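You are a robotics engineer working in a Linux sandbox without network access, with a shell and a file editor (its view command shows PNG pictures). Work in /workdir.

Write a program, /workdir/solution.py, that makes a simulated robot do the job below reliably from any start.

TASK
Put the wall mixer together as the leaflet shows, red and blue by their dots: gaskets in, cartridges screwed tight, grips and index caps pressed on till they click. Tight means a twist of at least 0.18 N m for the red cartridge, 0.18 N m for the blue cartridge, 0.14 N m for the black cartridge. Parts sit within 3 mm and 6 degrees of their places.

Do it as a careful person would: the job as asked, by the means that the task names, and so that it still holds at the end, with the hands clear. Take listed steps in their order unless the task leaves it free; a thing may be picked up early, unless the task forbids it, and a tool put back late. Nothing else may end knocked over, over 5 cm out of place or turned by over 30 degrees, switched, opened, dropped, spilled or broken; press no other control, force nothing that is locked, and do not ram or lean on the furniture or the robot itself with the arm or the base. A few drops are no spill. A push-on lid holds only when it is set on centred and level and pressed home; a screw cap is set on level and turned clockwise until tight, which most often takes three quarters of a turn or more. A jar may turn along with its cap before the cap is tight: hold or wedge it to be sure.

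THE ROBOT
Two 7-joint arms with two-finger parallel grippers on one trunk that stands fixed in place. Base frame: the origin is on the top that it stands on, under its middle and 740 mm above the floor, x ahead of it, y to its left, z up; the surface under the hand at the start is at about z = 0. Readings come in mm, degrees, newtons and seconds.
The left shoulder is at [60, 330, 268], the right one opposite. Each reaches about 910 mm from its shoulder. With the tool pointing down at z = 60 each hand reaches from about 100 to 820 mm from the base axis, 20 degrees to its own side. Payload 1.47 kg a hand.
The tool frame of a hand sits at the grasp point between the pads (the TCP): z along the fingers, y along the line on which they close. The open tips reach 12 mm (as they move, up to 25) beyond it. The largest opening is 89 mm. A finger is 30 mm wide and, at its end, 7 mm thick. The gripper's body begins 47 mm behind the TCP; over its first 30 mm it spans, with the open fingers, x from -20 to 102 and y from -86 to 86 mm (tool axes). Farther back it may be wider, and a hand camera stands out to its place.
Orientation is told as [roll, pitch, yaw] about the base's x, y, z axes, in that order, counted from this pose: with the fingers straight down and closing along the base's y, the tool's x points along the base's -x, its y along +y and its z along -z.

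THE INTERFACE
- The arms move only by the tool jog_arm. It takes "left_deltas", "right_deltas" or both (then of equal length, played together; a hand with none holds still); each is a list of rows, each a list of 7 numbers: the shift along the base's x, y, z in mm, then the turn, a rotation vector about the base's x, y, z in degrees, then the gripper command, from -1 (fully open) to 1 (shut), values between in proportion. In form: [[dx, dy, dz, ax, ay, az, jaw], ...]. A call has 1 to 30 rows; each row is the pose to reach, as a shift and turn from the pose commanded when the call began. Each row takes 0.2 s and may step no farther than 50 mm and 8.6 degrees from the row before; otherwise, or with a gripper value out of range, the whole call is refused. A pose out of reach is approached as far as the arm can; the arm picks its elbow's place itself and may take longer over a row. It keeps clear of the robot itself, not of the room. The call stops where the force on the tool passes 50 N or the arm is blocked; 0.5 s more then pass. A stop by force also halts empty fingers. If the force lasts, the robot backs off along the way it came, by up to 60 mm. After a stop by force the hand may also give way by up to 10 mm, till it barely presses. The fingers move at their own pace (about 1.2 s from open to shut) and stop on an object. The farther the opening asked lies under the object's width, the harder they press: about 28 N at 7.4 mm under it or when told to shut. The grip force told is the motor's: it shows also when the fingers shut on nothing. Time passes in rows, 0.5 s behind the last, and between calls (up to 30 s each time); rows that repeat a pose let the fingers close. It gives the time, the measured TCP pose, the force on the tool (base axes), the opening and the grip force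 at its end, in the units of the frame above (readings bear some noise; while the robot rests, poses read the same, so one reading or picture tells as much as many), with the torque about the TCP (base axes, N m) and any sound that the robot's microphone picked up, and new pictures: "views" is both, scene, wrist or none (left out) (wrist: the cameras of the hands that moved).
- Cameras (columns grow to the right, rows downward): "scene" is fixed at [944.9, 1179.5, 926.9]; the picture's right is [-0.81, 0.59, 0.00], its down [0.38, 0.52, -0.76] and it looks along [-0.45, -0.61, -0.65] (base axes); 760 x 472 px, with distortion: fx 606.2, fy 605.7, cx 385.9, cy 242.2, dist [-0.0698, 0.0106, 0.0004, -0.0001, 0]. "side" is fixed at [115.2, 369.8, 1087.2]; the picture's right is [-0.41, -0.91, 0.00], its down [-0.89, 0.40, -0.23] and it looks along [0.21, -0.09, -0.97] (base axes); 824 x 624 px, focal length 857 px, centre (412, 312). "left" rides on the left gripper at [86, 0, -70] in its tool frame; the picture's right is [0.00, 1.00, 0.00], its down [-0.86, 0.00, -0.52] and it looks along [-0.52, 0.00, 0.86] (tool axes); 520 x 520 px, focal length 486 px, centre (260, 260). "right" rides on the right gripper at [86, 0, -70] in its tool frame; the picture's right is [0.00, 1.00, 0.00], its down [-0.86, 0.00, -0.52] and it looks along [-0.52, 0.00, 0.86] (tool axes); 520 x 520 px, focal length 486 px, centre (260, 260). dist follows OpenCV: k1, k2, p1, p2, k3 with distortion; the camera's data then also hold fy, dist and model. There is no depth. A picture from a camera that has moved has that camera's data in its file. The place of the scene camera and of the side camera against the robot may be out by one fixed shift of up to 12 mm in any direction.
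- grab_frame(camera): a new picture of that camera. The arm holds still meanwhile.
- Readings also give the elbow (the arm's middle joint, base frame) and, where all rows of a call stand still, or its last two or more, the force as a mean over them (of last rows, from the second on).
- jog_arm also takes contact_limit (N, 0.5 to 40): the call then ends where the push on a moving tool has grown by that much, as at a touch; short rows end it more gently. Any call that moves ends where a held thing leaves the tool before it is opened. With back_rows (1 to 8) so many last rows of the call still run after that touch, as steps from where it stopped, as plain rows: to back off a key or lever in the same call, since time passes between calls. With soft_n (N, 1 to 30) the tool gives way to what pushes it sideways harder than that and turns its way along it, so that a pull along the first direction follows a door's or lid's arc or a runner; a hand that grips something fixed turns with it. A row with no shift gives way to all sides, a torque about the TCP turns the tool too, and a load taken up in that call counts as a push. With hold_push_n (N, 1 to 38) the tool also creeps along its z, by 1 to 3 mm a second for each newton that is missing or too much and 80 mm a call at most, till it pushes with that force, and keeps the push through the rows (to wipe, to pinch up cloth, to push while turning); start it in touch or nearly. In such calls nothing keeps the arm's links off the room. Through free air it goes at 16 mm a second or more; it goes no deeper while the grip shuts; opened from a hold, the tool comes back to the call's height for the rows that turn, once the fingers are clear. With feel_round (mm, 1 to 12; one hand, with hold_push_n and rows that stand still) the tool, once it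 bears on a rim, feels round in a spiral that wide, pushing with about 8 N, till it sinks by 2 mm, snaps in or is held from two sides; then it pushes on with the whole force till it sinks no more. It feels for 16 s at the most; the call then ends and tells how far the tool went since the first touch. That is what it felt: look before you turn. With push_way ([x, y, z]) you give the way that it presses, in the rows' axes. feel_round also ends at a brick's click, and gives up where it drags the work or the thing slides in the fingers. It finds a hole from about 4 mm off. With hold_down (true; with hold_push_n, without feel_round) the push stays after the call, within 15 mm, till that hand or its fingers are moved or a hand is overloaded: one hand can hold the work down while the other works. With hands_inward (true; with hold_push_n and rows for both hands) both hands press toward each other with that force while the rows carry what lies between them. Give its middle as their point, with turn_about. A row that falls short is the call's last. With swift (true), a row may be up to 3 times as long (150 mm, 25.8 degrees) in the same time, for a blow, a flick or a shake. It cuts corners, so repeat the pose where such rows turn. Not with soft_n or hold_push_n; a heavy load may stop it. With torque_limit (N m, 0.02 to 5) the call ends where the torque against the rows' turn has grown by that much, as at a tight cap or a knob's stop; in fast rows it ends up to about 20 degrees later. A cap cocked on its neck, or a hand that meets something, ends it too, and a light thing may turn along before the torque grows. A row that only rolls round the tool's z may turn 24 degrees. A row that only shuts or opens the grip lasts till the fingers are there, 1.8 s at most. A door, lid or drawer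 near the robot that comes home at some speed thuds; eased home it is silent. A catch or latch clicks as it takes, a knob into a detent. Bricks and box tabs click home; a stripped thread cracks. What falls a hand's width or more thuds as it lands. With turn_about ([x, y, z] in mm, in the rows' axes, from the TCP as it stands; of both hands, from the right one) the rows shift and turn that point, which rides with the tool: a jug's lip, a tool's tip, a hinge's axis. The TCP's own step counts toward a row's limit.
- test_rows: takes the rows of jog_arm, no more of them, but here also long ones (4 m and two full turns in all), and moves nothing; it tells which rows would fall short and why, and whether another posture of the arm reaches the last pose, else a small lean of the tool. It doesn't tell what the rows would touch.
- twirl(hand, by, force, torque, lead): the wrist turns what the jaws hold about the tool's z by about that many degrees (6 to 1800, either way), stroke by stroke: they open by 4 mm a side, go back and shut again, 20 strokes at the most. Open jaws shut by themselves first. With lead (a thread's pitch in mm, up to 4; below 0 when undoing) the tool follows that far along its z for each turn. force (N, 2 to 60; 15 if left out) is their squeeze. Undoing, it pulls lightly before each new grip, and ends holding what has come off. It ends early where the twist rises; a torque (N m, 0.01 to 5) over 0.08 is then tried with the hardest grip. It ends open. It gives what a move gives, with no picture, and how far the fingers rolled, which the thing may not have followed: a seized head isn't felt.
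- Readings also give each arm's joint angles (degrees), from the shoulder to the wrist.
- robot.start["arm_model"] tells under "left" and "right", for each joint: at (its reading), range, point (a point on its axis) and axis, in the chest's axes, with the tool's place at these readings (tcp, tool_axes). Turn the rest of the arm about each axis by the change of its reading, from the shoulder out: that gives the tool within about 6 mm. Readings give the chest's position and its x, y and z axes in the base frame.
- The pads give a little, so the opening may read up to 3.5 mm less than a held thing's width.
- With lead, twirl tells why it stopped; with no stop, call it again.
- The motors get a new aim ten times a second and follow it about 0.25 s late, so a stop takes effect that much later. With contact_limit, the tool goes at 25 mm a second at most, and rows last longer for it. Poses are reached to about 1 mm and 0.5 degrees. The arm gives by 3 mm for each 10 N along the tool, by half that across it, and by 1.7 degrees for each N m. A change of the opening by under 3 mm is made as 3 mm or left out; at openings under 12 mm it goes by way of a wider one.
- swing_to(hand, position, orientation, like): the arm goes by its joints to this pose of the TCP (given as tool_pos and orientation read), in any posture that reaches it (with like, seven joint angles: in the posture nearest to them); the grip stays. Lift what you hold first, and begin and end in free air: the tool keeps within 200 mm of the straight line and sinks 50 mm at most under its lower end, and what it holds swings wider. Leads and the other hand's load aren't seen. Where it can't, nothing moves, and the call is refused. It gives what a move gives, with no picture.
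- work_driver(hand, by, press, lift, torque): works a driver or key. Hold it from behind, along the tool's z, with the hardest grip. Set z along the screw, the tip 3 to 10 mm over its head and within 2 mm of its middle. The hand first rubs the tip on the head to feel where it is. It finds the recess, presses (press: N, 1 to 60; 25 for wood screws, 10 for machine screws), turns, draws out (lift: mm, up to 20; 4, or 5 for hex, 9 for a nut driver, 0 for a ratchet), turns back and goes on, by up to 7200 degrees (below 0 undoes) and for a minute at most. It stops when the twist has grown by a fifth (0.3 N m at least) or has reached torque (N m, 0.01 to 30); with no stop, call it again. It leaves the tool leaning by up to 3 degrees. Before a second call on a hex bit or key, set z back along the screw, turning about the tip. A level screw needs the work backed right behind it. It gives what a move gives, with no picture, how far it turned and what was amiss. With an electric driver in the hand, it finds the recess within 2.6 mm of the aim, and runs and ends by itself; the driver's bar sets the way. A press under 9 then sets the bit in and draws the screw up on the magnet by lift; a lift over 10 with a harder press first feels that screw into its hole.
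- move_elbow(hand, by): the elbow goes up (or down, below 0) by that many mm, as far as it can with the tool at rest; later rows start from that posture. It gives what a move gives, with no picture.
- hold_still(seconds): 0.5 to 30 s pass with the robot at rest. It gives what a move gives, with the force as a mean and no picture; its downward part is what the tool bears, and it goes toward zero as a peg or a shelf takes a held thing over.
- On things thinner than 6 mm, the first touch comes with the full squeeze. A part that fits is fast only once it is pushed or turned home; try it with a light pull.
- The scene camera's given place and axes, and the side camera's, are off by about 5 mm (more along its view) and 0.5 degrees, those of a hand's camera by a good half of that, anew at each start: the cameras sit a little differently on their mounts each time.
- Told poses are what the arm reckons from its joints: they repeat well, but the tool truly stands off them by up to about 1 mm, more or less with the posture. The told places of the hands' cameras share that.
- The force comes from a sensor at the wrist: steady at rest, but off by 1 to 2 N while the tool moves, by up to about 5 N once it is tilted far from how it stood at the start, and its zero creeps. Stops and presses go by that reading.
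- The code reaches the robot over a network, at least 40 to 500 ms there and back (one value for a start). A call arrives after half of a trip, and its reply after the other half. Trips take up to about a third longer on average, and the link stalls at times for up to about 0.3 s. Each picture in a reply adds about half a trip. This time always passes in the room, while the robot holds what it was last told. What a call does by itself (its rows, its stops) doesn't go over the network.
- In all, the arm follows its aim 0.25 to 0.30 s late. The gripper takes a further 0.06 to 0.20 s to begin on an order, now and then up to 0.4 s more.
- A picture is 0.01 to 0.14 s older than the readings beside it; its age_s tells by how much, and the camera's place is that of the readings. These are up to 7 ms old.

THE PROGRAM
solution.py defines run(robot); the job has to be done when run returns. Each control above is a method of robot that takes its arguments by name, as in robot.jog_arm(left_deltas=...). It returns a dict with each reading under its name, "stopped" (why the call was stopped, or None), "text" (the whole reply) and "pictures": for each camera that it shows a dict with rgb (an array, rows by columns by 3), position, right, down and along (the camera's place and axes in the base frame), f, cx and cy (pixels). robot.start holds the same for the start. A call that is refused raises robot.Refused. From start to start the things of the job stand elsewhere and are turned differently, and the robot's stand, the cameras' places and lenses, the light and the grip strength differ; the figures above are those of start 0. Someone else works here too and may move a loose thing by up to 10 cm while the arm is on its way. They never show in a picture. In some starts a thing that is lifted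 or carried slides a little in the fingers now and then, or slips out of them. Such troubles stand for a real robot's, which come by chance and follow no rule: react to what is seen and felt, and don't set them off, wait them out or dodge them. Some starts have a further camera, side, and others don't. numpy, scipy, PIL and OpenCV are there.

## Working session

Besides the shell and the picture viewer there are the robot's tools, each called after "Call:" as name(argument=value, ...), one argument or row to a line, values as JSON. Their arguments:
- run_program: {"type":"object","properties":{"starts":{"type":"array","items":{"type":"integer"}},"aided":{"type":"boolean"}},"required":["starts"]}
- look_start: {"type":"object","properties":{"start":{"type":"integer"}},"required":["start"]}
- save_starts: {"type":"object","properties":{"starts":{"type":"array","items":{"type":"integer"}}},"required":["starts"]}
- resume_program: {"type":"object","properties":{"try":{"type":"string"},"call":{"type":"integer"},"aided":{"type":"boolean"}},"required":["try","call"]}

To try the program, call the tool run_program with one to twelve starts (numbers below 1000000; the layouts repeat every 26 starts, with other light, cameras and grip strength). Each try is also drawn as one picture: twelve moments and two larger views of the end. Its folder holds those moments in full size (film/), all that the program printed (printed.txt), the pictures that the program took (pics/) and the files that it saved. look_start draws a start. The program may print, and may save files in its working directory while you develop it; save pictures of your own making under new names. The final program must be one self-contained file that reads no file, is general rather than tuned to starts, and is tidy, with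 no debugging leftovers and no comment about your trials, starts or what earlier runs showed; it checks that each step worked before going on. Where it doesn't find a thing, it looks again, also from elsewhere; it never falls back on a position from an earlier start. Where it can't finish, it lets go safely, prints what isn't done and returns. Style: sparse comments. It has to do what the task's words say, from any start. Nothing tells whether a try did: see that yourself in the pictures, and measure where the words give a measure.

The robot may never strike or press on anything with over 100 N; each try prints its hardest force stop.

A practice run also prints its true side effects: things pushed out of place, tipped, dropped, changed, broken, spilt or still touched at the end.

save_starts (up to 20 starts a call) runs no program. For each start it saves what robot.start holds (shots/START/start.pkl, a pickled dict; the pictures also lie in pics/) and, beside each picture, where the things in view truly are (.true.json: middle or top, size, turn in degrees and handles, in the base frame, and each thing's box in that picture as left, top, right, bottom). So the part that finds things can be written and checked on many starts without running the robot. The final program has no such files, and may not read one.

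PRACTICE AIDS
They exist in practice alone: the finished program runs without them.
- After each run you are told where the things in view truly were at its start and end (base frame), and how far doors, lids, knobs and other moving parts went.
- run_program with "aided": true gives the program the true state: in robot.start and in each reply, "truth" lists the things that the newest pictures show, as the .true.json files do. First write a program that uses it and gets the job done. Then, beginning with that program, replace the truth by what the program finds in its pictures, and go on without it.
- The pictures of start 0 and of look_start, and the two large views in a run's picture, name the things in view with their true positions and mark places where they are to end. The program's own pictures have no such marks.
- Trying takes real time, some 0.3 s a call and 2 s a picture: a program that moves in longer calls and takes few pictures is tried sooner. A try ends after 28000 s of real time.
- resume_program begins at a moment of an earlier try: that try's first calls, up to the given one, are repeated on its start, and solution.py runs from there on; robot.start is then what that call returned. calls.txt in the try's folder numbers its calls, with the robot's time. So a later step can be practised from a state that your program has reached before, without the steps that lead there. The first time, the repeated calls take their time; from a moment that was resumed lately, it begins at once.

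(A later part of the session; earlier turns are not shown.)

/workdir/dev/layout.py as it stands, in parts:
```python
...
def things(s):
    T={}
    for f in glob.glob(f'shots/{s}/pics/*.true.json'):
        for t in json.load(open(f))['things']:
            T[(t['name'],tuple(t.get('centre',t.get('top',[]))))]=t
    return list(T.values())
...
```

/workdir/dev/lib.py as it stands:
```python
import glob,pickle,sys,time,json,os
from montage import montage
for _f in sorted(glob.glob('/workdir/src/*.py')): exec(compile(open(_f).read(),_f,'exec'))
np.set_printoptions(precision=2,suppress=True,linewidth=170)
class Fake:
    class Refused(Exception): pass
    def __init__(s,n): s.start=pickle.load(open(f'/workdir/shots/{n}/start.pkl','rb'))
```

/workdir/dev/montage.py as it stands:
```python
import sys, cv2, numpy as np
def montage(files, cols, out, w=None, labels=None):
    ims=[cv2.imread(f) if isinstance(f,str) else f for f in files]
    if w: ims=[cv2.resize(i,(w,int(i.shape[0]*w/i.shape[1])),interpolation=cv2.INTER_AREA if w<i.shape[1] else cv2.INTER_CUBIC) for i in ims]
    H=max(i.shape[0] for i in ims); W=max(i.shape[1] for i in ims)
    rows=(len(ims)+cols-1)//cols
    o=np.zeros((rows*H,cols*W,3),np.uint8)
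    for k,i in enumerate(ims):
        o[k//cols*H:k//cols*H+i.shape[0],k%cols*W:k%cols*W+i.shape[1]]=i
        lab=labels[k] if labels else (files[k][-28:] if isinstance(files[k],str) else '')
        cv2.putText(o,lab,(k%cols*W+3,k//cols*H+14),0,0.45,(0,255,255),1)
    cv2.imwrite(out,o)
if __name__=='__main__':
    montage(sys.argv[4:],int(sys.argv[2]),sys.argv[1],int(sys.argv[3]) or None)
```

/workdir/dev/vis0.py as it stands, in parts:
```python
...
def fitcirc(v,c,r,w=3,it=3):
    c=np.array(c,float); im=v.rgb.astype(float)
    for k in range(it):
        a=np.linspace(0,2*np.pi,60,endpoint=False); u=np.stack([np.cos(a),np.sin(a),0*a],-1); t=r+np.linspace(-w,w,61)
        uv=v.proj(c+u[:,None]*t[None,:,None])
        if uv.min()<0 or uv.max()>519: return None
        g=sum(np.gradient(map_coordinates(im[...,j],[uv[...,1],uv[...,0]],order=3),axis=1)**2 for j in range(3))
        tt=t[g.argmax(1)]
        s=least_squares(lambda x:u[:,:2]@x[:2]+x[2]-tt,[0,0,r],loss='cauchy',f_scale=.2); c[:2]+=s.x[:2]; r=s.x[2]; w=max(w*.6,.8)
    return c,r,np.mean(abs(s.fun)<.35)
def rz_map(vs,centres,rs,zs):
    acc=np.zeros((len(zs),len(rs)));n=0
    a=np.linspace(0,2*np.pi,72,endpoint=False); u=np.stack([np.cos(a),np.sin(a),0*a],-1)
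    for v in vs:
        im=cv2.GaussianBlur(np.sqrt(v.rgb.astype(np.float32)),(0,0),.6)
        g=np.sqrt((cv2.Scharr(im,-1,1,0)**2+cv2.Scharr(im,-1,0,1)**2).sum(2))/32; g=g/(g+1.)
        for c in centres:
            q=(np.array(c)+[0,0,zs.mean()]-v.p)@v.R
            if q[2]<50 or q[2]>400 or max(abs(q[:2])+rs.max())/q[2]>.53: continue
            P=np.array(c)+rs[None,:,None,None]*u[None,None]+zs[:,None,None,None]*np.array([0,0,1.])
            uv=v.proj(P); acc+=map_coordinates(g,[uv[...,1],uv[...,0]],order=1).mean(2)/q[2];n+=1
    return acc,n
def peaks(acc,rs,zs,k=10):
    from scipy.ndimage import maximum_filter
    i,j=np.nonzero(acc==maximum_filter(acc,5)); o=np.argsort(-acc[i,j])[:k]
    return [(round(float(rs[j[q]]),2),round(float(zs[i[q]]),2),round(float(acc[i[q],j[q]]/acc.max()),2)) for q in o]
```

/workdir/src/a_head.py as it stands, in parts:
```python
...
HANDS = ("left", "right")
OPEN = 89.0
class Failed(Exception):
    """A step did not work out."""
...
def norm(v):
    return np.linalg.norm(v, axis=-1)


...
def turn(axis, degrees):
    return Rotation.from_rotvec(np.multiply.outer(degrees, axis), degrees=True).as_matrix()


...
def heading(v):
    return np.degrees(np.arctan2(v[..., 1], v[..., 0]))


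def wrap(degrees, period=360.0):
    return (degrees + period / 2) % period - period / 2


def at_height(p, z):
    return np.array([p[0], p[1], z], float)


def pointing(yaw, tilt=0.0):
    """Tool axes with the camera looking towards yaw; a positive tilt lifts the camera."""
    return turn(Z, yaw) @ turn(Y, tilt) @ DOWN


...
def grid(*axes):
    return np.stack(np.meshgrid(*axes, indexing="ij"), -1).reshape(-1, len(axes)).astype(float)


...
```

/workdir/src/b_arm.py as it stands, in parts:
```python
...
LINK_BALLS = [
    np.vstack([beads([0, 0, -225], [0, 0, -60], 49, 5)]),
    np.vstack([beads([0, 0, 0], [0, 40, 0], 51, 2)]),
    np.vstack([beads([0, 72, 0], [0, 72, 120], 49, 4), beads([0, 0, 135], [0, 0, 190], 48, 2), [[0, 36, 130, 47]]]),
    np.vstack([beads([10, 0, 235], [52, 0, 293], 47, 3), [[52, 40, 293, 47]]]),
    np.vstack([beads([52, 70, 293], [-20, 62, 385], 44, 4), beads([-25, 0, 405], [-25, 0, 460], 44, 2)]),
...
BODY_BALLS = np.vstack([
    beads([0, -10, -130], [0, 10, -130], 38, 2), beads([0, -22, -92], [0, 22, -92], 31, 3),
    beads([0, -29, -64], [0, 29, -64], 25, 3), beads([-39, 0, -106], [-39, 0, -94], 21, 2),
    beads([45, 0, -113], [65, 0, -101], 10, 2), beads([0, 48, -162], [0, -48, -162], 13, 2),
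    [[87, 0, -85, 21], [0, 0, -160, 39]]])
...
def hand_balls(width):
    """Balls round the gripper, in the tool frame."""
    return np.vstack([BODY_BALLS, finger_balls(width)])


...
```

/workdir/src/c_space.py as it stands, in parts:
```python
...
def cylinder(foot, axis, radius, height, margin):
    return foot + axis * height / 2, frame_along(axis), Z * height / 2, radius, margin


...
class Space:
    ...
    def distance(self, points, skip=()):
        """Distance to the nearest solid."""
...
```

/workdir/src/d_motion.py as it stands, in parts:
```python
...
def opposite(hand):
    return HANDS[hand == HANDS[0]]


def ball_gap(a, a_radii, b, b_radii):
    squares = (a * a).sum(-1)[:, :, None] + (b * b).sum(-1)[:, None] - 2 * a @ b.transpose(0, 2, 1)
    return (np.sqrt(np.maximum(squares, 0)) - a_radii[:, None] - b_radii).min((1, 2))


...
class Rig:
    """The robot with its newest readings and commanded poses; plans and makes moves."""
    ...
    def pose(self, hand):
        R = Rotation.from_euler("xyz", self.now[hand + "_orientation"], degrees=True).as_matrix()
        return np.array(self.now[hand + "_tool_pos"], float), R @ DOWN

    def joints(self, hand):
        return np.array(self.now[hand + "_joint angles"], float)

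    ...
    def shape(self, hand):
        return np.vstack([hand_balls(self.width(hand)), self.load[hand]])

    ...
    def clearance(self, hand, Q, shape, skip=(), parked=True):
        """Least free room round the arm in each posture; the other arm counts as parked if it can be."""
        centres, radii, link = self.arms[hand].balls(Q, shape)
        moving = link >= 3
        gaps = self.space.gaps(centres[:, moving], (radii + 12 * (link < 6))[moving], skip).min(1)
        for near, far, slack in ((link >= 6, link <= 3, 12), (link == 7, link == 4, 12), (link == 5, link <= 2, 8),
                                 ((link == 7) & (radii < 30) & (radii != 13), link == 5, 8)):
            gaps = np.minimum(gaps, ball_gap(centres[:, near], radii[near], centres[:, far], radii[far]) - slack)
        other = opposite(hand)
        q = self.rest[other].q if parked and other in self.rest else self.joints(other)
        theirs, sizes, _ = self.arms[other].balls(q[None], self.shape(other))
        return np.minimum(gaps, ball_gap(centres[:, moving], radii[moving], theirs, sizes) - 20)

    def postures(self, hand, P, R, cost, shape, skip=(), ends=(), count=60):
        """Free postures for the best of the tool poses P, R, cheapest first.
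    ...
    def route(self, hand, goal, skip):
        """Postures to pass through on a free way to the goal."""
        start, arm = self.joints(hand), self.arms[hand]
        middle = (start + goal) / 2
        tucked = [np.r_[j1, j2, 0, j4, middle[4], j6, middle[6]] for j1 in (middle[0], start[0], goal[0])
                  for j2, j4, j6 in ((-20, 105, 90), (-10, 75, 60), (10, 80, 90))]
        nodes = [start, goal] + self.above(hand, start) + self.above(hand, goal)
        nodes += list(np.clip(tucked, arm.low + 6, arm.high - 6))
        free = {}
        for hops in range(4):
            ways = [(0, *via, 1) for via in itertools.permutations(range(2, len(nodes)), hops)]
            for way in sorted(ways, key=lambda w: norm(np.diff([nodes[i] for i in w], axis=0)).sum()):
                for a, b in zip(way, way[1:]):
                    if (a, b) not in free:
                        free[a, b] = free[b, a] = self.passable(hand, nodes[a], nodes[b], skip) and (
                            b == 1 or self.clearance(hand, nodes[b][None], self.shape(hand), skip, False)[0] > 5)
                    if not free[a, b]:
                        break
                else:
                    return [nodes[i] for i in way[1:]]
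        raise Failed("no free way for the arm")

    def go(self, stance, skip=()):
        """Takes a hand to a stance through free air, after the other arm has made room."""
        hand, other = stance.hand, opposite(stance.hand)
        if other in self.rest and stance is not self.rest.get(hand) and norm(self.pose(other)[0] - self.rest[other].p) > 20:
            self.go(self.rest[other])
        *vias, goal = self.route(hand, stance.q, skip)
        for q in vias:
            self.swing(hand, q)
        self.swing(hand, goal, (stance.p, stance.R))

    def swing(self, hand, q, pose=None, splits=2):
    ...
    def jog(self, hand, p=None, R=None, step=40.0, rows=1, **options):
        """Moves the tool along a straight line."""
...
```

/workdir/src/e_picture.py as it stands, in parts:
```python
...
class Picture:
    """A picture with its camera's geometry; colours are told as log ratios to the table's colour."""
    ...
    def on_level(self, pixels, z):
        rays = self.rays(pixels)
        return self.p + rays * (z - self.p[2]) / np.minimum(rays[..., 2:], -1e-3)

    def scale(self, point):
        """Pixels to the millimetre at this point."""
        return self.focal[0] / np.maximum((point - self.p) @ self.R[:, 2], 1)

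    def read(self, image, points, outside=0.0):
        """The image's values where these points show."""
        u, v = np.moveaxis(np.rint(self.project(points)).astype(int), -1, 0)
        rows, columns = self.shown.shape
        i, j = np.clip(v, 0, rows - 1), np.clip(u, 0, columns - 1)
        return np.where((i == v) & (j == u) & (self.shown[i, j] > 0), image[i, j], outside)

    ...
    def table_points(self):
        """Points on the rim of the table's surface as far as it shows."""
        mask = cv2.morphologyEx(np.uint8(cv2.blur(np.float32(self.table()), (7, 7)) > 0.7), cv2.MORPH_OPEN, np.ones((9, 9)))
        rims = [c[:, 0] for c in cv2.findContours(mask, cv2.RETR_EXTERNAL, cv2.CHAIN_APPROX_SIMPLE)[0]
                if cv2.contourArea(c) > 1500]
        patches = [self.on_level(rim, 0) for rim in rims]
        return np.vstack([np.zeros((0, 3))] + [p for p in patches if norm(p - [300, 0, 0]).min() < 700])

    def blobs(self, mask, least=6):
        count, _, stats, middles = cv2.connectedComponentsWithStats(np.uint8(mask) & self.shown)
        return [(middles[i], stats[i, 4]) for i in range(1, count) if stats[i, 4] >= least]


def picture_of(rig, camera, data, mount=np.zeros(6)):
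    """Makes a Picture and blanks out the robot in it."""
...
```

View /workdir/tmp/m.png

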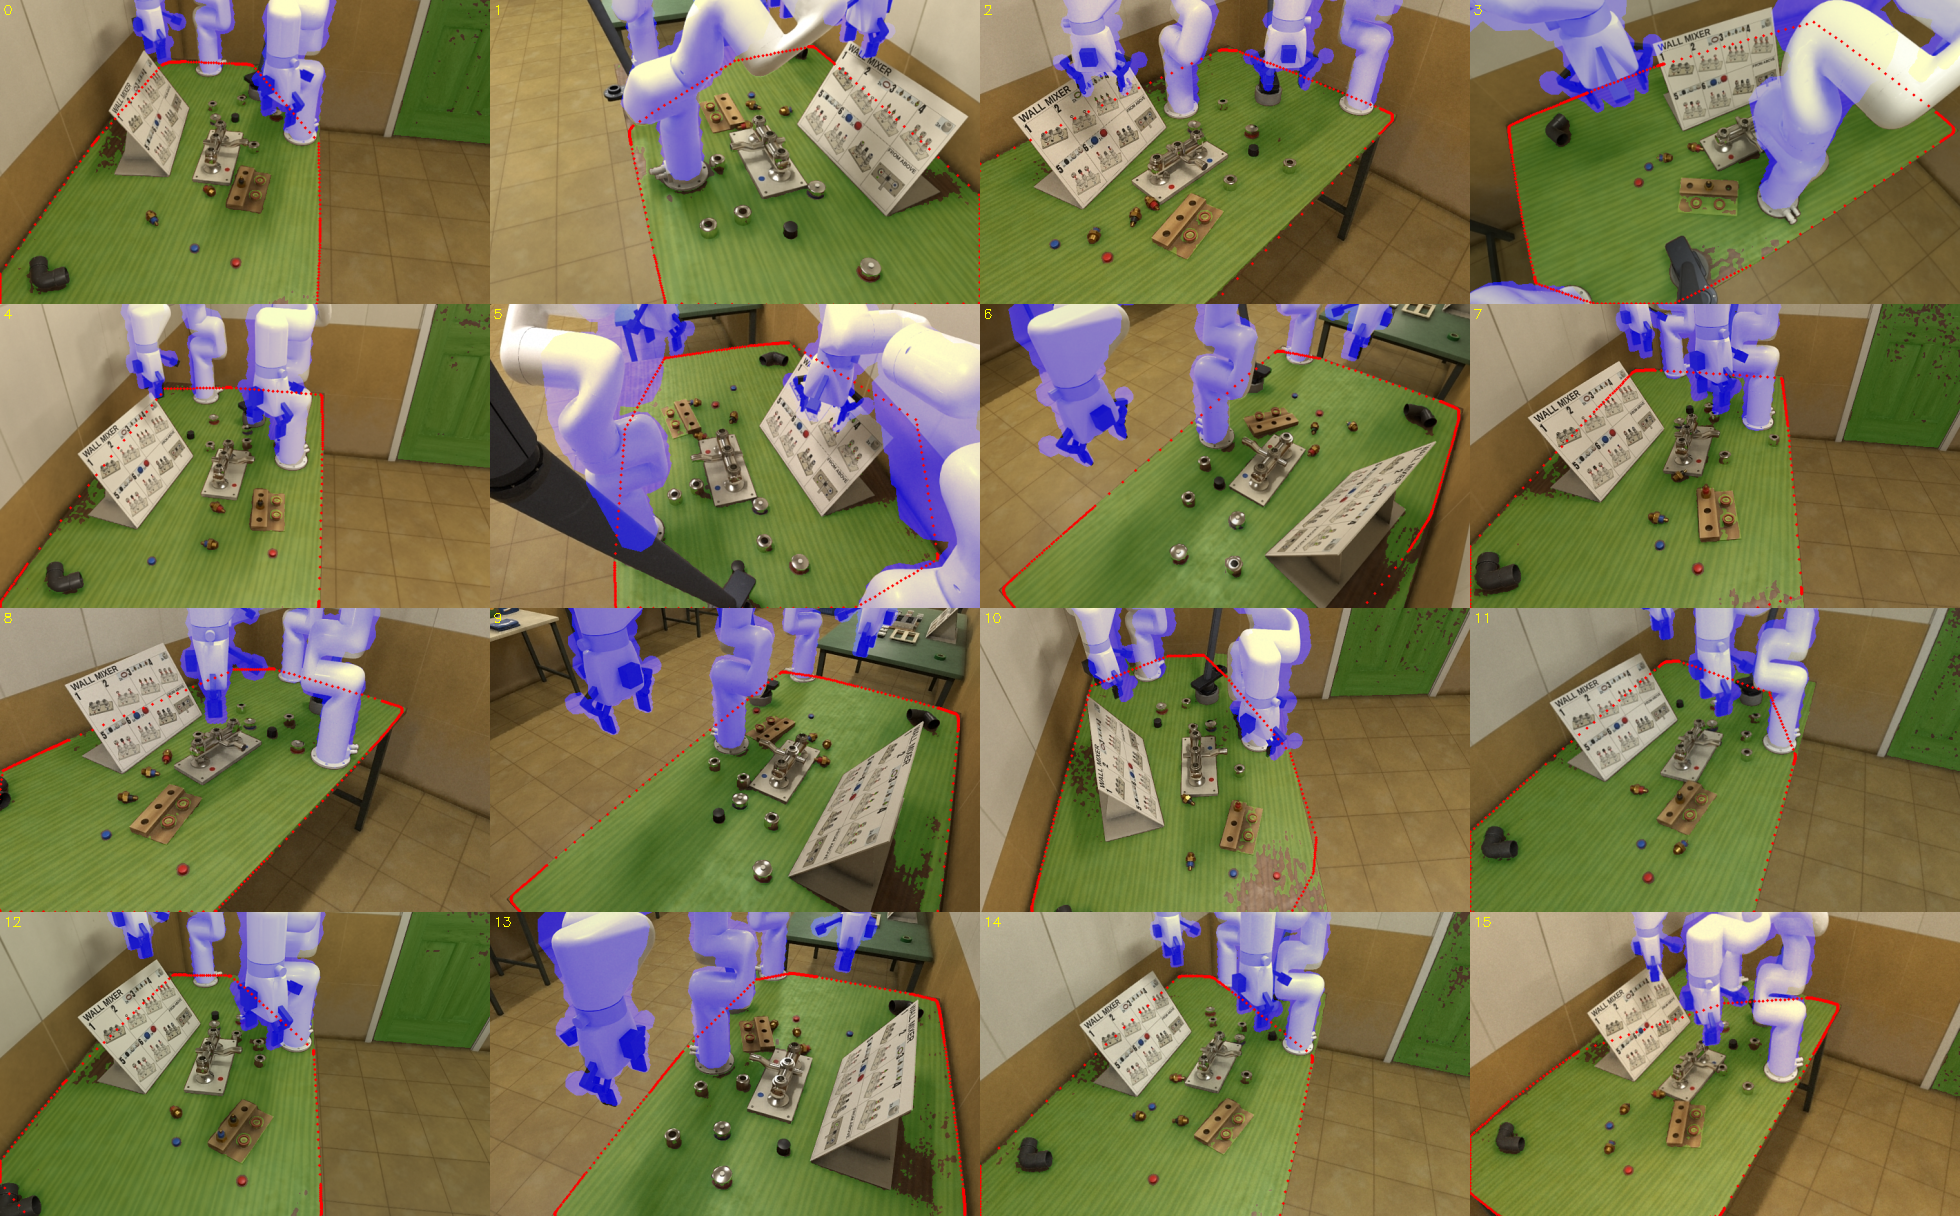

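```bash
cd /workdir && cat > src/f_mixer.py <<'E'

# The mixer

PLATE_TOP = 15.0
DOTS = np.array([[-78, -43.5, PLATE_TOP], [78, -43.5, PLATE_TOP]])
SCREWS = grid([-128, 128], [-51.5, 51.5], [PLATE_TOP])
SEAT_X = {"red": -78.0, "black": 0.0, "blue": 78.0}


class Mixer:
    """The mixer's plate: x runs from the red dot to the blue one, and the spout points along -y."""

    def __init__(self, x, y, yaw):
        self.p, self.yaw, self.R = np.array([x, y, 0.0]), yaw, turn(Z, yaw)

    def at(self, points):
        return np.asarray(points, float) @ self.R.T + self.p

    def seat(self, colour, z):
        return self.at([SEAT_X[colour], 8.5, z])

    def solids(self):
        boxes = [([0, 0, 7.5], [278, 125, 15]), ([0, 8.5, 51], [212, 52, 74]), ([0, -26, 72], [26, 164, 48])]
        return [box(self.at(c), self.R, size, 2) for c, size in boxes] + [
            cylinder(self.seat(colour, 0), Z, r, h, 2) for colour in SEAT_X for r, h in ((17, 96), (33, 32))]


def find_mixer(picture):
    """The plate by its red and blue dot, or None."""
    u, v, light = picture.tone.transpose(2, 0, 1)
    dots = []
    for mask in (u > 0.35, v < -0.5):
        spots = [(picture.on_level(pixel, PLATE_TOP), area) for pixel, area in picture.blobs(mask)]
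        dots.append([p for p, area in spots if 70 < area / picture.scale(p) ** 2 < 400])
    white = np.float32((u < -0.1) & (v > -0.4) & (light > 0.1))
    front = grid([-115, -100, -56, -40, 40, 56, 100, 115], [-56, -45, -34], [PLATE_TOP])
    beyond = grid([-110, -80, -50, 50, 80, 110], [-85], [PLATE_TOP])
    best, found = 0.45, None
    for red, blue in itertools.product(*dots):
        if abs(norm(blue - red) - 156) < 9:
            yaw = heading(blue - red)
            mixer = Mixer(*((red + blue) / 2 - turn(Z, yaw) @ DOTS.mean(0))[:2], yaw)
            score = picture.read(white, mixer.at(front), 0.5).mean() - picture.read(white, mixer.at(beyond), 0.3).mean()
            if score > best:
                best, found = score, mixer
    return found

E
cat > src/g_look.py <<'E'

# Looking round

class Eyes:
    """Aims the hand cameras and keeps what is known of their mounts."""

    def __init__(self, rig):
        self.rig, self.mount = rig, {hand: np.zeros(6) for hand in HANDS}
        p, R = rig.pose(HANDS[0])
        place, axes = Picture(rig.now["pictures"][HANDS[0]]).told
        self.place, self.along = (place - p) @ R, axes[:, 2] @ R

    def snap(self, camera):
        data = self.rig.robot.grab_frame(camera=camera)["pictures"][camera]
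        return picture_of(self.rig, camera, data, self.mount.get(camera, np.zeros(6)))

    def in_sight(self, stance, point, skip):
        line = np.linspace(point, stance.p + stance.R @ self.place, 14)[2:-4]
        (centres,), radii, link = self.rig.arms[stance.hand].balls(stance.q[None], BODY_BALLS)
        columns = [np.c_[b[:, :3] + arm.shoulder, b[:, 3]] for arm in self.rig.arms.values() for b in LINK_BALLS[:2]]
        balls = np.vstack([np.c_[centres, radii][link < 6], *columns])
        return (ball_gap(line[None], np.full(len(line), 15), balls[None, :, :3], balls[:, 3])[0] > 0
                and self.rig.space.distance(line, skip).min() > 0)

    def look(self, hands, point, distance, tilt=0, yaw=None, skip=()):
        """Takes a picture of the point from about this distance, tilt and side."""
        rig = self.rig
        options = grid(np.arange(0, 360, 20), [-30, -15, 0, 15, 31, 45, 60], distance * np.array([1, 1.3]))
        R = pointing(options[:, 0], options[:, 1])
        P = point - R @ self.place - R @ self.along * options[:, 2:]
        cost = 0.5 * np.abs(options[:, 1] - tilt) + 40 * (options[:, 2] / distance - 1)
        if yaw is not None:
            cost = cost + 0.5 * np.abs(wrap(options[:, 0] - yaw))
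        for hand in hands:
            stances = (s for s in rig.postures(hand, P, R, cost, padded(rig.shape(hand), 12)) if self.in_sight(s, point, skip))
            if rig.go_first(stances):
                return self.snap(hand)
        return None

E
python3 - <<'E'
s=open('/workdir/src/d_motion.py').read()
s=s.replace('''        raise Failed("no free way for the arm")

    def go(self, stance, skip=()):
        """Takes a hand to a stance through free air, after the other arm has made room."""
        hand, other = stance.hand, opposite(stance.hand)
        if other in self.rest and stance is not self.rest.get(hand) and norm(self.pose(other)[0] - self.rest[other].p) > 20:
            self.go(self.rest[other])
        *vias, goal = self.route(hand, stance.q, skip)
        for q in vias:
            self.swing(hand, q)
        self.swing(hand, goal, (stance.p, stance.R))
''','''        return None

    def travel(self, stance, skip=()):
        way = self.route(stance.hand, stance.q, skip)
        for q in way or ():
            self.swing(stance.hand, q, (stance.p, stance.R) if q is way[-1] else None)
        return way is not None

    def go_first(self, stances, skip=()):
        """Takes a hand to the first stance that it can get to, once the other arm has made room."""
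        for stance in itertools.islice(stances, 6):
            self.park(opposite(stance.hand))
            if self.travel(stance, skip):
                return stance
        return None

    def park(self, hand):
        if hand in self.rest and norm(self.pose(hand)[0] - self.rest[hand].p) > 20:
            self.travel(self.rest[hand])

    def choose_rest(self, hand, busy):
        """Picks a folded stance for this arm that lies far from the busy points."""
        options = grid(np.arange(-120, 121, 15), [150, 220, 300], [480, 580, 680], [0, 45])
        P = turn(Z, options[:, 0]) @ X * options[:, 1:2] + at_height(self.arms[hand].shoulder, 0) + options[:, 2:3] * Z
        cost = 0.1 * options[:, 3] - 0.1 * norm(P[:, None] - busy).min(1)
        self.rest.pop(hand, None)
        for stance in itertools.islice(self.postures(hand, P, pointing(options[:, 0] + 180, options[:, 3]), cost,
                                                     padded(hand_balls(OPEN), 40)), 12):
            if self.route(hand, stance.q, ()):
                self.rest[hand] = stance
                break

    def fence_in(self, points, mixer=None):
        """Keeps the arms over the table, since walls may stand round it; the side before the spout is open."""
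        yaws = np.arange(0, 90, 0.5) if mixer is None else mixer.yaw + np.arange(-15, 15, 0.5)
        R = min(turn(Z, yaws), key=lambda r: np.prod(np.ptp(points @ r, axis=0)[:2]))
        normals = np.array([Y, X, -X, -Y])[:4 if mixer is None else 3] @ R.T
        shoulders = np.array([arm.shoulder for arm in self.arms.values()])
        self.space.fence = normals, np.maximum((points @ normals.T).max(0) - 25, (shoulders @ normals.T).max(0) + 200)
''')
s=s.replace('''def ball_gap(''','''def padded(shape, by):
    return shape + [0, 0, 0, by]


def ball_gap(''')
s=s.replace('''(link == 5, link <= 2, 8),
                                 ((link == 7) & (radii < 30) & (radii != 13), link == 5, 8)):''','''(link == 5, link <= 2, 8),
                                 (outer, link == 5, 8)):''')
s=s.replace('''        moving = link >= 3
''','''        moving, outer = link >= 3, np.r_[np.zeros(np.sum(link < 7), bool), shape[:, 2] > -120]
''')
open('/workdir/src/d_motion.py','w').write(s)
E
cat > tmp/b.py <<'E'
from lib import *
from layout import things
for s in range(16):
    rig=Rig(Fake(s));pics={c:picture_of(rig,c,d) for c,d in rig.now['pictures'].items()}
    M={c:find_mixer(p) for c,p in pics.items()}
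    print(s,{c:(m.p[:2].round(),round(m.yaw)) for c,m in M.items() if m})
    m=M['scene'] or M['side'] or M['left'] or M['right']
    rig.fence_in(pics['scene'].table_points(),m);n,o=rig.space.fence
    print('    ',heading(n),[(o-n@a.shoulder).round() for a in rig.arms.values()],[rig.clearance(h,rig.joints(h)[None],rig.shape(h)).round() for h in HANDS])
    if m:
        L=np.array([(np.array(t['centre'])-m.p)@m.R for t in things(s) if not any(k in t['name'] for k in('leaf','elbow'))]);print('    ',L.min(0).round(),L.max(0).round(),(o-n@m.p).round())
        rig.space.floor=275
        for h in HANDS:
            rig.choose_rest(h,np.vstack([m.at(grid([-450,-225,0,225,450],[-200,100],[350])),rig.arms[opposite(h)].shoulder+200*Z])); r=rig.rest.get(h); print('     ',h,r and (r.p.round(),r.q.round()))
E
./py tmp/b.py
```

```text
0 {'side': (array([380., 260.]), -135)}
     [ -44.35 -134.35   45.65] [array([777., 672., 796.]), array([ 316.,  200., 1268.])] [array([88.]), array([96.])]
     [-437. -174.    5.] [366. 146.  32.] [499. 846. 623.]
      left (array([-90., 590., 680.]), array([-120.,  -40.,    0.,   91.,   -0.,   84.,    0.]))
      right (array([ 360., -330.,  680.]), array([  0., -40.,  -0.,  91.,   0.,  84.,  -0.]))
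1 {'side': (array([ 281., -351.]), -90)}
     [  0.61 -89.39  90.61] [array([ 688., 1235.,  200.]), array([695., 575., 860.])] [array([95.]), array([96.])]
     [-346. -213.    5.] [412. 167.  20.] [475. 552. 883.]
      left (array([273., 387., 680.]), array([-15., -49.,  -0.,  93.,   0.,  92.,   0.]))
      right (array([ 216., -486.,  680.]), array([-45., -49.,  -0.,  93.,   0.,  92.,  -0.]))
2 {'scene': (array([ 393., -326.]), 135), 'side': (array([ 389., -313.]), 135)}
     [-135.64  134.36  -45.64] [array([ 686.,  200., 1292.]), array([225., 672., 820.])] [array([95.]), array([88.])]
     [-402. -250.    5.] [343. 132.  20.] [466. 902. 590.]
      left (array([272., 542., 680.]), array([-45., -40.,   0.,  91.,   0.,  84.,  -0.]))
      right (array([ 210., -590.,  680.]), array([-60., -40.,  -0.,  91.,  -0.,  84.,  -0.]))
3 {'side': (array([ 291., -354.]), -90)}
     [ -0.51 -90.51  89.49] [array([ 700., 1401.,  200.]), array([694., 741., 860.])] [array([95.]), array([97.])]
     [-384. -209.    5.] [388.  61.  32.] [462. 719. 882.]
      left (array([272., 387., 680.]), array([-15., -49.,   0.,  93.,   0.,  91.,   0.]))
      right (array([ -90., -590.,  680.]), array([-120.,  -40.,   -0.,   91.,   -0.,   84.,    0.]))
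4 {}
     [ 135.   45. -135.  -45.] [array([200., 765., 667., 688.]), array([ 667., 1232.,  200.,  222.])] [array([88.]), array([92.])]
5 {'scene': (array([395., 259.]), -135), 'side': (array([378., 260.]), -135)}
     [ -45.21 -135.21   44.79] [array([758., 665., 912.]), array([ 289.,  200., 1377.])] [array([88.]), array([96.])]
     [-404. -177.    5.] [381. 122.  20.] [471. 853. 724.]
      left (array([-90., 590., 680.]), array([-120.,  -40.,    0.,   91.,    0.,   84.,    0.]))
      right (array([ 280., -330.,  680.]), array([-45., -50.,   3.,  91.,  31., 100., -26.]))
6 {'side': (array([ 294., -352.]), -90)}
     [ -0.01 -90.01  89.99] [array([ 715., 1399.,  200.]), array([715., 739., 860.])] [array([95.]), array([97.])]
     [-398. -182.    5.] [395. 147.  20.] [481. 717. 882.]
      left (array([273., 387., 680.]), array([-15., -49.,   0.,  93.,   0.,  91.,  -0.]))
      right (array([ -90., -590.,  680.]), array([-120.,  -40.,    0.,   91.,   -0.,   84.,   -0.]))
7 {'side': (array([373., 330.]), -135)}
     [ -45.23 -135.23   44.77] [array([702., 665., 832.]), array([ 234.,  200., 1297.])] [array([88.]), array([95.])]
     [-471. -285.    5.] [300.  93.  32.] [481. 887. 610.]
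      left (array([-90., 590., 680.]), array([-120.,  -40.,   -0.,   91.,   -0.,   84.,   -0.]))
      right (array([ 272., -273.,  680.]), array([-30., -50.,   3.,  91.,  31., 100., -26.]))
8 {'side': (array([429., 287.]), -135)}
     [ -44.9 -134.9   45.1] [array([758., 668., 889.]), array([ 293.,  200., 1357.])] [array([88.]), array([95.])]
     [-424. -250.    5.] [326. 136.  20.] [467. 898. 659.]
      left (array([-90., 590., 680.]), array([-120.,  -40.,   -0.,   91.,    0.,   84.,   -0.]))
      right (array([ 273., -387.,  680.]), array([-15., -49.,  -0.,  93.,   0.,  91.,  -0.]))
9 {}
     [ 90.   0. 180. -90.] [array([ 200.,  710.,  200., 1408.]), array([860., 710., 200., 748.])] [array([95.]), array([97.])]
10 {'scene': (array([329., 233.]), -134)}
     [ -44.78 -134.78   45.22] [array([730., 669., 650.]), array([ 265.,  200., 1119.])] [array([88.]), array([96.])]
     [-458. -247.    5.] [343. 136.  32.] [471. 789. 530.]
      left (array([-90., 590., 680.]), array([-120.,  -40.,   -0.,   91.,   -0.,   84.,   -0.]))
      right (array([ 272., -273.,  680.]), array([-30., -50.,   3.,  91.,  31., 100., -26.]))
11 {'side': (array([387., 254.]), -135)}
     [ -46.05 -136.05   43.95] [array([734., 658., 896.]), array([ 259.,  200., 1354.])] [array([88.]), array([95.])]
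     [-489. -190.    5.] [341. 188.  32.] [451. 841. 713.]
      left (array([-90., 590., 680.]), array([-120.,  -40.,    0.,   91.,    0.,   84.,    0.]))
      right (array([ -50., -139.,  680.]), array([120., -49.,   0.,  93.,   0.,  91.,   0.]))
12 {'side': (array([372., 249.]), -135)}
     [ -44.8 -134.8   45.2] [array([740., 668., 715.]), array([ 275.,  200., 1184.])] [array([88.]), array([95.])]
     [-428. -178.    5.] [292.  66.  32.] [461. 831. 553.]
      left (array([-90., 590., 680.]), array([-120.,  -40.,    0.,   91.,   -0.,   84.,    0.]))
      right (array([ 350., -252.,  680.]), array([ 15., -40.,   0.,  91.,  -0.,  84.,   0.]))
13 {}
     [ 90.   0. 180. -90.] [array([ 200.,  706.,  200., 1235.]), array([860., 706., 200., 575.])] [array([95.]), array([70.])]
14 {}
     [ 134.5   44.5 -135.5  -45.5] [array([200., 956., 663., 743.]), array([ 671., 1418.,  200.,  272.])] [array([88.]), array([95.])]
15 {'side': (array([393., 259.]), -135)}
     [ -44.88 -134.88   45.12] [array([741., 668., 910.]), array([ 276.,  200., 1378.])] [array([88.]), array([96.])]
     [-446. -221.    5.] [320. 109.  20.] [455. 852. 726.]
      left (array([-90., 590., 680.]), array([-120.,  -40.,   -0.,   91.,    0.,   84.,   -0.]))
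      right (array([ 350., -252.,  680.]), array([ 15., -40.,   0.,  91.,  -0.,  84.,  -0.]))
```

```bash
cd /workdir && cat > tmp/b.py <<'E'
from lib import *
rig=Rig(Fake(0));p=Picture(rig.now['pictures']['scene'])
n=turn(Z,-135)@X
print(p.on_level(np.array([[510.,207],[590,212],[640,221]]),-740)@n, p.on_level(np.array([[380.,97],[260,91]]),0)@n, rig.arms['right'].shoulder@n)
for s in range(16):
    rig=Rig(Fake(s));o=[]
    for h in HANDS:
        c,r,l=rig.arms[h].balls(rig.joints(h)[None],hand_balls(89));o.append([round(((c[0]-rig.arms[h].shoulder)@(turn(Z,a)@X)+r).max()) for a in(-135,135,-45)])
    print(s,o)
E
./py tmp/b.py
```

```text
[775.48 793.42 760.18] [314.34 300.41] 191.11540660553777
0 [[131, 51, 148], [51, 118, 131]]
1 [[119, 51, 618], [150, 83, 424]]
2 [[121, 51, 566], [51, 120, 439]]
3 [[159, 63, 519], [359, 84, 367]]
4 [[121, 51, 132], [51, 120, 118]]
5 [[103, 51, 238], [51, 118, 129]]
6 [[121, 54, 576], [360, 86, 365]]
7 [[117, 51, 205], [51, 121, 68]]
8 [[118, 51, 221], [51, 122, 62]]
9 [[121, 51, 575], [360, 85, 366]]
10 [[130, 51, 144], [51, 120, 121]]
11 [[169, 51, 231], [51, 121, 79]]
12 [[128, 51, 172], [51, 118, 127]]
13 [[121, 51, 579], [360, 91, 366]]
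14 [[124, 51, 187], [51, 120, 112]]
15 [[133, 51, 195], [51, 118, 131]]
```

```bash
cd /workdir && df -h . | tail -1; ls runs/017_start1 runs/017_start1/pics; sed -i 's/\[150, 220, 300\], \[480, 580, 680\]/[150, 220, 300], [460, 560]/' src/d_motion.py && cat > dev/hook.py <<'E'

import pickle,time
LOG={'n':0,'tag':'','truth':{}, 'last':[]}
_picture_of=picture_of
def picture_of(rig,camera,data,mount=np.zeros(6)):
    d={k:v for k,v in data.items() if k!='rgb'}
    pickle.dump({'pic':d,'png':cv2.imencode('.png',data['rgb'][...,::-1])[1],'camera':camera,'mount':mount,'tag':LOG['tag'],'truth':LOG['last'],'state':{k:v for k,v in rig.now.items() if k not in('pictures','truth','text')}},open(f"x_{LOG['n']:03d}.pkl",'wb'));LOG['n']+=1
    return _picture_of(rig,camera,data,mount)
class Spy:
    def __init__(s,r): s.r=r;s.start=r.start;s.Refused=r.Refused;LOG['last']=r.start.get('truth',[])
    def __getattr__(s,name):
        f=getattr(s.r,name)
        def g(**k):
            try: r=f(**k)
            except s.Refused as e: print('   !! REFUSED',name,str(e)[:300],{a:np.round(b).tolist() for a,b in k.items() if a in('position','like')});raise
            if name=='grab_frame': LOG['last']=r.get('truth',[]);print('   pic',LOG['n'],LOG['tag']);return r
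            h=k.get('hand') or ('left' if 'left_deltas' in k else 'right')
            extra=[l[:170] for l in r['text'].split('\n') if not l.startswith(('left_','right_','chest','time_s','stops so far')) and 'joints allow' not in l]
            if name=='test_rows': print('   test',extra);return r
            o={a:b for a,b in k.items() if a not in('hand','position','orientation','like') and 'deltas' not in a}
            dq=f" dq {np.abs(np.array(k['like'])-r[h+'_joint angles']).max():.0f}" if 'like' in k else ''
            print(f"   {r['time_s']:.0f} {name[:5]} {h[0]}",r[h+'_tool_pos'],np.round(r[h+'_orientation']).astype(int).tolist(),'q',np.round(r[h+'_joint angles']).astype(int).tolist(),dq,'F',r[h+'_ft_force'],'w',r[h+'_grip_width'],r[h+'_gripper_force'],o or '',extra or '')
            return r
        return g
E
cat > dev/e11.py <<'E'
def run(robot):
    robot=Spy(robot);rig=Rig(robot);eyes=Eyes(rig);T={}
    def note():
        for t in LOG['last']:
            if not any(u['name']==t['name'] and norm(np.array(u['centre'])-t['centre'])<20 for u in T.values()): T[len(T)]=t
    note()
    pics={c:picture_of(rig,c,d) for c,d in rig.now['pictures'].items()}
    pts=pics['scene'].table_points();rig.fence_in(pts)
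    for h in HANDS: rig.jog(h,at_height(rig.aim[h][0],420))
    rig.space.floor=280
    guess=pics['scene'].on_level(pics['scene'].middle,0)
    main=min(HANDS,key=lambda h:norm(rig.arms[h].shoulder-guess));other=opposite(main)
    rig.choose_rest(other,np.array([guess+350*Z,rig.arms[main].shoulder]))
    LOG['tag']='first';m=None
    for off in([100,0,0],[200,0,0],[150,100,0],[150,-100,0]):
        p=eyes.look([main],guess+off,520,31)
        if p: note();m=find_mixer(p)
        if m: break
    print('MIXER',m.p,m.yaw);rig.fence_in(pts,m);rig.space.solids['mixer']=m.solids()
    rig.choose_rest(other,np.vstack([m.at(grid([-450,-225,0,225,450],[-200,100],[350])),rig.arms[main].shoulder+200*Z]))
    LOG['tag']='survey'
    for s in([-330,-130],[-330,110],[-110,170],[110,170],[310,110],[310,-130],[100,-150],[-100,-150]):
        p=eyes.look([main],m.at([*s,0]),520,31)
        if p: note();pts=np.vstack([pts,p.table_points()])
        else: print('NOVIEW',s)
    for k,t in T.items():
        c=np.array(t['centre']);R=turn(Z,t['yaw'])
        if 'leaf' in t['name']: rig.space.solids[k]=[box(at_height(c,0)+R@[0,-21,132],R@turn(X,60.5),[420,304,6],12),box(at_height(c,0)+R@[0,45,90],R,[420,100,180],12)]
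        elif t['tilt']>45: rig.space.solids[k]=[box(c,R,[56,30,30],3)]
        else: rig.space.solids[k]=[box(c,R,t['size'],3)]
    rig.space.floor=0
    LOG['tag']='cal'
    for s,d,y in(([-95,-20],210,0),([-95,-20],210,90),([0,0],330,90),([95,-20],210,90),([95,-20],210,180),([0,0],330,270)):
        if not eyes.look([main],m.at([*s,15]),d,0,m.yaw+y,skip=['mixer']): print('NOVIEW',s)
    for k,t in sorted(T.items(),key=lambda kt:((np.array(kt[1]['centre'])-m.p)@m.R)[0]):
        if any(n in t['name'] for n in('leaf','elbow','block')): continue
        LOG['tag']=t['name']
        if not eyes.look([main],np.array(t['centre']),170,0,skip=[k]): print('NOVIEW',t);continue
        if 'cartridge' in t['name'] or k%3==0: eyes.look([main],np.array(t['centre']),170,20,heading(rig.pose(main)[1][:,1]),skip=[k])
    print('cpu',time.process_time())
E
cat src/*.py dev/hook.py dev/e11.py > solution.py
```

```text
/dev/vda        252G  1.9G   80G   3% /
runs/017_start1:
calls.txt
film
film.png
pics
printed.txt
solution.py
x_00.pkl
x_01.pkl
x_02.pkl
x_03.pkl
x_04.pkl

runs/017_start1/pics:
000_left.json
000_left.png
000_right.json
000_right.png
000_scene.json
000_scene.png
000_side.json
000_side.png
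027_right.json
027_right.png
031_right.json
031_right.png
034_right.json
034_right.png
038_right.json
038_right.png
041_right.json
041_right.png
```

Call:
run_program(
  starts=[26,35],
  aided=true,
)

```text
start 26: the program ran to its end; ended at 116 s after 80 calls; force stops 0; side effects: none; picture: runs/018_start26/film.png
truly, at the start (base frame, mm): fibre gasket middle [406.0, 497.0, 20.0], turned -139.0 degrees; chrome sleeve middle [261.0, 297.0, 16.0], turned -178.0 degrees; fibre gasket middle [353.0, 452.0, 20.0], turned -139.0 degrees; chrome sleeve middle [233.0, -25.0, 16.0], turned -16.0 degrees; chrome sleeve middle [109.0, 13.0, 16.0], turned 147.0 degrees; red cartridge middle [511.0, 384.0, 13.0], turned -83.0 degrees; red banded grip middle [54.0, 178.0, 15.0], turned -73.0 degrees; red index cap middle [598.0, 659.0, 5.0], turned -50.0 degrees; blue cartridge middle [712.0, 387.0, 13.0], turned 91.0 degrees; blue banded grip middle [272.0, 60.0, 15.0], turned -170.0 degrees; blue index cap middle [664.0, 550.0, 5.0], turned -54.0 degrees; black cartridge middle [415.0, 433.0, 32.0], turned -105.0 degrees; black diverter grip middle [204.0, 100.0, 14.0], turned 55.0 degrees; wall mixer leaflet middle [520.0, 14.0, 133.0], turned -129.0 degrees; cartridge block middle [397.0, 455.0, 11.0], turned -139.0 degrees
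truly, at the end (base frame, mm): fibre gasket middle [406.0, 497.0, 20.0], turned -139.0 degrees; chrome sleeve middle [261.0, 297.0, 16.0], turned -178.0 degrees; fibre gasket middle [353.0, 452.0, 20.0], turned -139.0 degrees; chrome sleeve middle [233.0, -25.0, 16.0], turned -16.0 degrees; chrome sleeve middle [109.0, 13.0, 16.0], turned 147.0 degrees; red cartridge middle [511.0, 384.0, 13.0], turned -83.0 degrees; red banded grip middle [54.0, 178.0, 15.0], turned -73.0 degrees; red index cap middle [598.0, 659.0, 5.0], turned -50.0 degrees; blue cartridge middle [712.0, 387.0, 13.0], turned 91.0 degrees; blue banded grip middle [272.0, 60.0, 15.0], turned -170.0 degrees; blue index cap middle [664.0, 550.0, 5.0], turned -54.0 degrees; black cartridge middle [415.0, 433.0, 32.0], turned -105.0 degrees; black diverter grip middle [204.0, 100.0, 14.0], turned 55.0 degrees; wall mixer leaflet middle [520.0, 14.0, 133.0], turned -129.0 degrees
0] q [-6, 9, -1, 131, 0, 40, 94]  dq 1 F [0.0, 0.0, 0.1] w 88.9 0.2  
   pic 25 red cartridge
   66 swing l [531.5, 384.3, 85.4] [0, 15, 0] q [12, 24, -20, 110, 7, 62, 169]  dq 1 F [0.3, -0.7, 0.2] w 88.9 0.2  
   pic 26 red cartridge
   68 swing l [414.6, 433.2, 107.2] [0, 0, -20] q [-16, -8, 0, 148, 0, 40, 144]  dq 0 F [-0.3, -0.1, 0.2] w 88.9 0.0  
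   pic 27 black cartridge
   74 swing l [417.8, 452.4, 103.9] [0, 15, 80] q [-18, 0, -7, 138, 16, 52, -136]  dq 12 F [0.0, -0.5, -0.5] w 88.9 0.0  
   pic 28 black cartridge
   77 swing l [352.7, 451.7, 95.0] [0, 0, 120] q [-22, -16, -1, 158, -1, 38, -82]  dq 1 F [0.0, -0.2, -0.3] w 88.9 0.0  
   pic 29 fibre gasket
   79 swing l [293.3, 292.1, 180.9] [0, 0, 20] q [51, -60, -37, 161, -33, 75, -120]  dq 1 F [-0.1, -0.3, 0.1] w 88.9 0.1  
   80 swing l [260.8, 296.9, 91.0] [0, 0, 20] q [51, -65, -53, 175, -51, 68, -114]  dq 2 F [-0.2, -0.1, -0.3] w 88.9 0.0  
   pic 30 chrome sleeve
   82 swing l [272.1, 60.4, 89.9] [0, 0, 60] q [52, -10, 0, 154, 0, 36, -68]  dq 0 F [0.1, -0.2, 0.7] w 88.9 0.1  
   pic 31 blue banded grip
   86 swing l [257.0, 72.6, 87.0] [0, 15, 140] q [51, -20, 2, 169, -9, 17, 22]  dq 3 F [-0.5, -0.2, -0.5] w 88.9 0.1  
   pic 32 blue banded grip
   87 swing l [203.7, 100.2, 88.8] [0, 0, 160] q [58, -26, 0, 167, 0, 39, 38]  dq 0 F [0.0, -0.2, -0.1] w 88.9 0.1  
   pic 33 black diverter grip
   90 swing l [194.4, 82.7, 86.3] [0, 15, -120] q [68, -15, 1, 157, -16, 48, 140]  dq 4 F [0.1, 0.1, 0.3] w 88.9 0.1  
   pic 34 black diverter grip
   92 swing l [197.3, 77.6, 175.8] [0, 15, -120] q [68, -25, 2, 149, -12, 66, 135]  dq 1 F [0.1, 0.2, -0.2] w 88.9 0.1  
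   95 swing l [63.6, 162.0, 87.2] [0, -15, 120] q [80, -40, 2, 174, 8, 60, 17]  dq 1 F [0.4, -0.2, 0.2] w 88.9 0.0  
   pic 35 red banded grip
   98 swing l [49.6, 173.8, 136.2] [0, 15, -140] q [103, -55, 4, 172, -6, 75, 147]  dq 4 F [0.4, 0.1, 0.3] w 88.9 0.1  
   pic 36 red banded grip
   101 swing l [232.7, -24.9, 180.8] [0, 0, -100] q [62, -11, 2, 137, 0, 54, 144]  dq 2 F [-0.1, -0.2, -0.1] w 88.9 0.1  
   103 swing l [233.5, -24.5, 90.8] [0, 0, -100] q [61, -1, 3, 143, 0, 38, 144]  dq 3 F [0.2, 0.1, -0.2] w 88.9 0.1  
   pic 37 chrome sleeve
   110 swing l [252.0, -24.4, 88.7] [0, 15, 0] q [44, 6, 12, 134, 15, 50, -134]  dq 7 F [0.3, -0.4, 0.1] w 88.9 0.0  
   pic 38 chrome sleeve
   116 swing l [108.3, 12.8, 91.0] [0, 0, 180] q [78, -14, 4, 158, 2, 37, 80]  dq 4 F [-0.1, -0.2, -0.1] w 88.9 0.0  
   pic 39 chrome sleeve
cpu 7.163851516

start 35: the program crashed; ended at 13 s after 10 calls; force stops 0; side effects: none; picture: runs/018_start35/film.png
truly, at the start (base frame, mm): fibre gasket middle [120.0, -135.0, 20.0], turned -100.0 degrees; chrome sleeve middle [81.0, -465.0, 16.0], turned 65.0 degrees; fibre gasket middle [107.0, -203.0, 20.0], turned -100.0 degrees; chrome sleeve middle [202.0, -481.0, 16.0], turned -33.0 degrees; chrome sleeve middle [351.0, -575.0, 16.0], turned 22.0 degrees; red cartridge middle [378.0, -261.0, 16.0], turned 21.0 degrees; red banded grip middle [401.0, -718.0, 15.0], turned 137.0 degrees; red index cap middle [24.0, -82.0, 5.0], turned 47.0 degrees; blue cartridge middle [295.0, -157.0, 13.0], turned -126.0 degrees; blue banded grip middle [238.0, -557.0, 15.0], turned -140.0 degrees; blue index cap middle [238.0, -1.0, 5.0], turned 65.0 degrees; black cartridge middle [360.0, -154.0, 13.0], turned 98.0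 degrees; black diverter grip middle [216.0, -635.0, 14.0], turned -121.0 degrees; cartridge block middle [139.0, -174.0, 11.0], turned -100.0 degrees
truly, at the end (base frame, mm): fibre gasket middle [120.0, -135.0, 20.0], turned -100.0 degrees; chrome sleeve middle [81.0, -465.0, 16.0], turned 65.0 degrees; fibre gasket middle [107.0, -203.0, 20.0], turned -100.0 degrees; chrome sleeve middle [202.0, -481.0, 16.0], turned -33.0 degrees; chrome sleeve middle [351.0, -575.0, 16.0], turned 22.0 degrees; red cartridge middle [378.0, -261.0, 16.0], turned 21.0 degrees; red banded grip middle [401.0, -718.0, 15.0], turned 137.0 degrees; red index cap middle [24.0, -82.0, 5.0], turned 47.0 degrees; blue cartridge middle [295.0, -157.0, 13.0], turned -126.0 degrees; blue banded grip middle [238.0, -557.0, 15.0], turned -140.0 degrees; blue index cap middle [238.0, -1.0, 5.0], turned 65.0 degrees; black cartridge middle [360.0, -154.0, 13.0], turned 98.0 degrees; black diverter grip middle [216.0, -635.0, 14.0], turned -121.0 degrees; cartridge block middle [139.0, -174.0, 11.0], turned -100.0 degrees
solution.py", line 411, in swing
    reply = self.call("swing_to", hand=hand, position=p.tolist(), orientation=orientation.tolist(), like=q.tolist())
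  File "solution.py", line 273, in call
    reply = getattr(self.robot, control)(**arguments)
  File "solution.py", line 637, in g
    try: r=f(**k)
           ~^^^^^
           ~~~~~~~~~~~~^^
Refused: it found no way there; nothing moved

During handling of the above exception, another exception occurred:

Traceback (most recent call last):
  File "solution.py", line 411, in swing
    reply = self.call("swing_to", hand=hand, position=p.tolist(), orientation=orientation.tolist(), like=q.tolist())
  File "solution.py", line 273, in call
    reply = getattr(self.robot, control)(**arguments)
  File "solution.py", line 637, in g
    try: r=f(**k)
           ~^^^^^
Refused: it found no way there; nothing moved

During handling of the above exception, another exception occurred:

Traceback (most recent call last):
  File "solution.py", line 670, in run
    p=eyes.look([main],m.at([*s,0]),520,31)
  File "solution.py", line 620, in look
    if rig.go_first(stances):
       ~~~~~~~~~~~~^^^^^^^^^
  File "solution.py", line 378, in go_first
    if self.travel(stance, skip):
       ~~~~~~~~~~~^^^^^^^^^^^^^^
  File "solution.py", line 371, in travel
    self.swing(stance.hand, q, (stance.p, stance.R) if q is way[-1] else None)
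    ~~~~~~~~~~^^^^^^^^^^^^^^^^^^^^^^^^^^^^^^^^^^^^^^^^^^^^^^^^^^^^^^^^^^^^^^^^
  File "solution.py", line 416, in swing
    return self.swing(hand, q, pose, splits - 1)
           ~~~~~~~~~~^^^^^^^^^^^^^^^^^^^^^^^^^^^
  File "solution.py", line 416, in swing
    return self.swing(hand, q, pose, splits - 1)
           ~~~~~~~~~~^^^^^^^^^^^^^^^^^^^^^^^^^^^
  File "solution.py", line 414, in swing
    raise Failed(f"the arm cannot get there ({refusal})")
<run_path>.Failed: the arm cannot get there (it found no way there; nothing moved)
```

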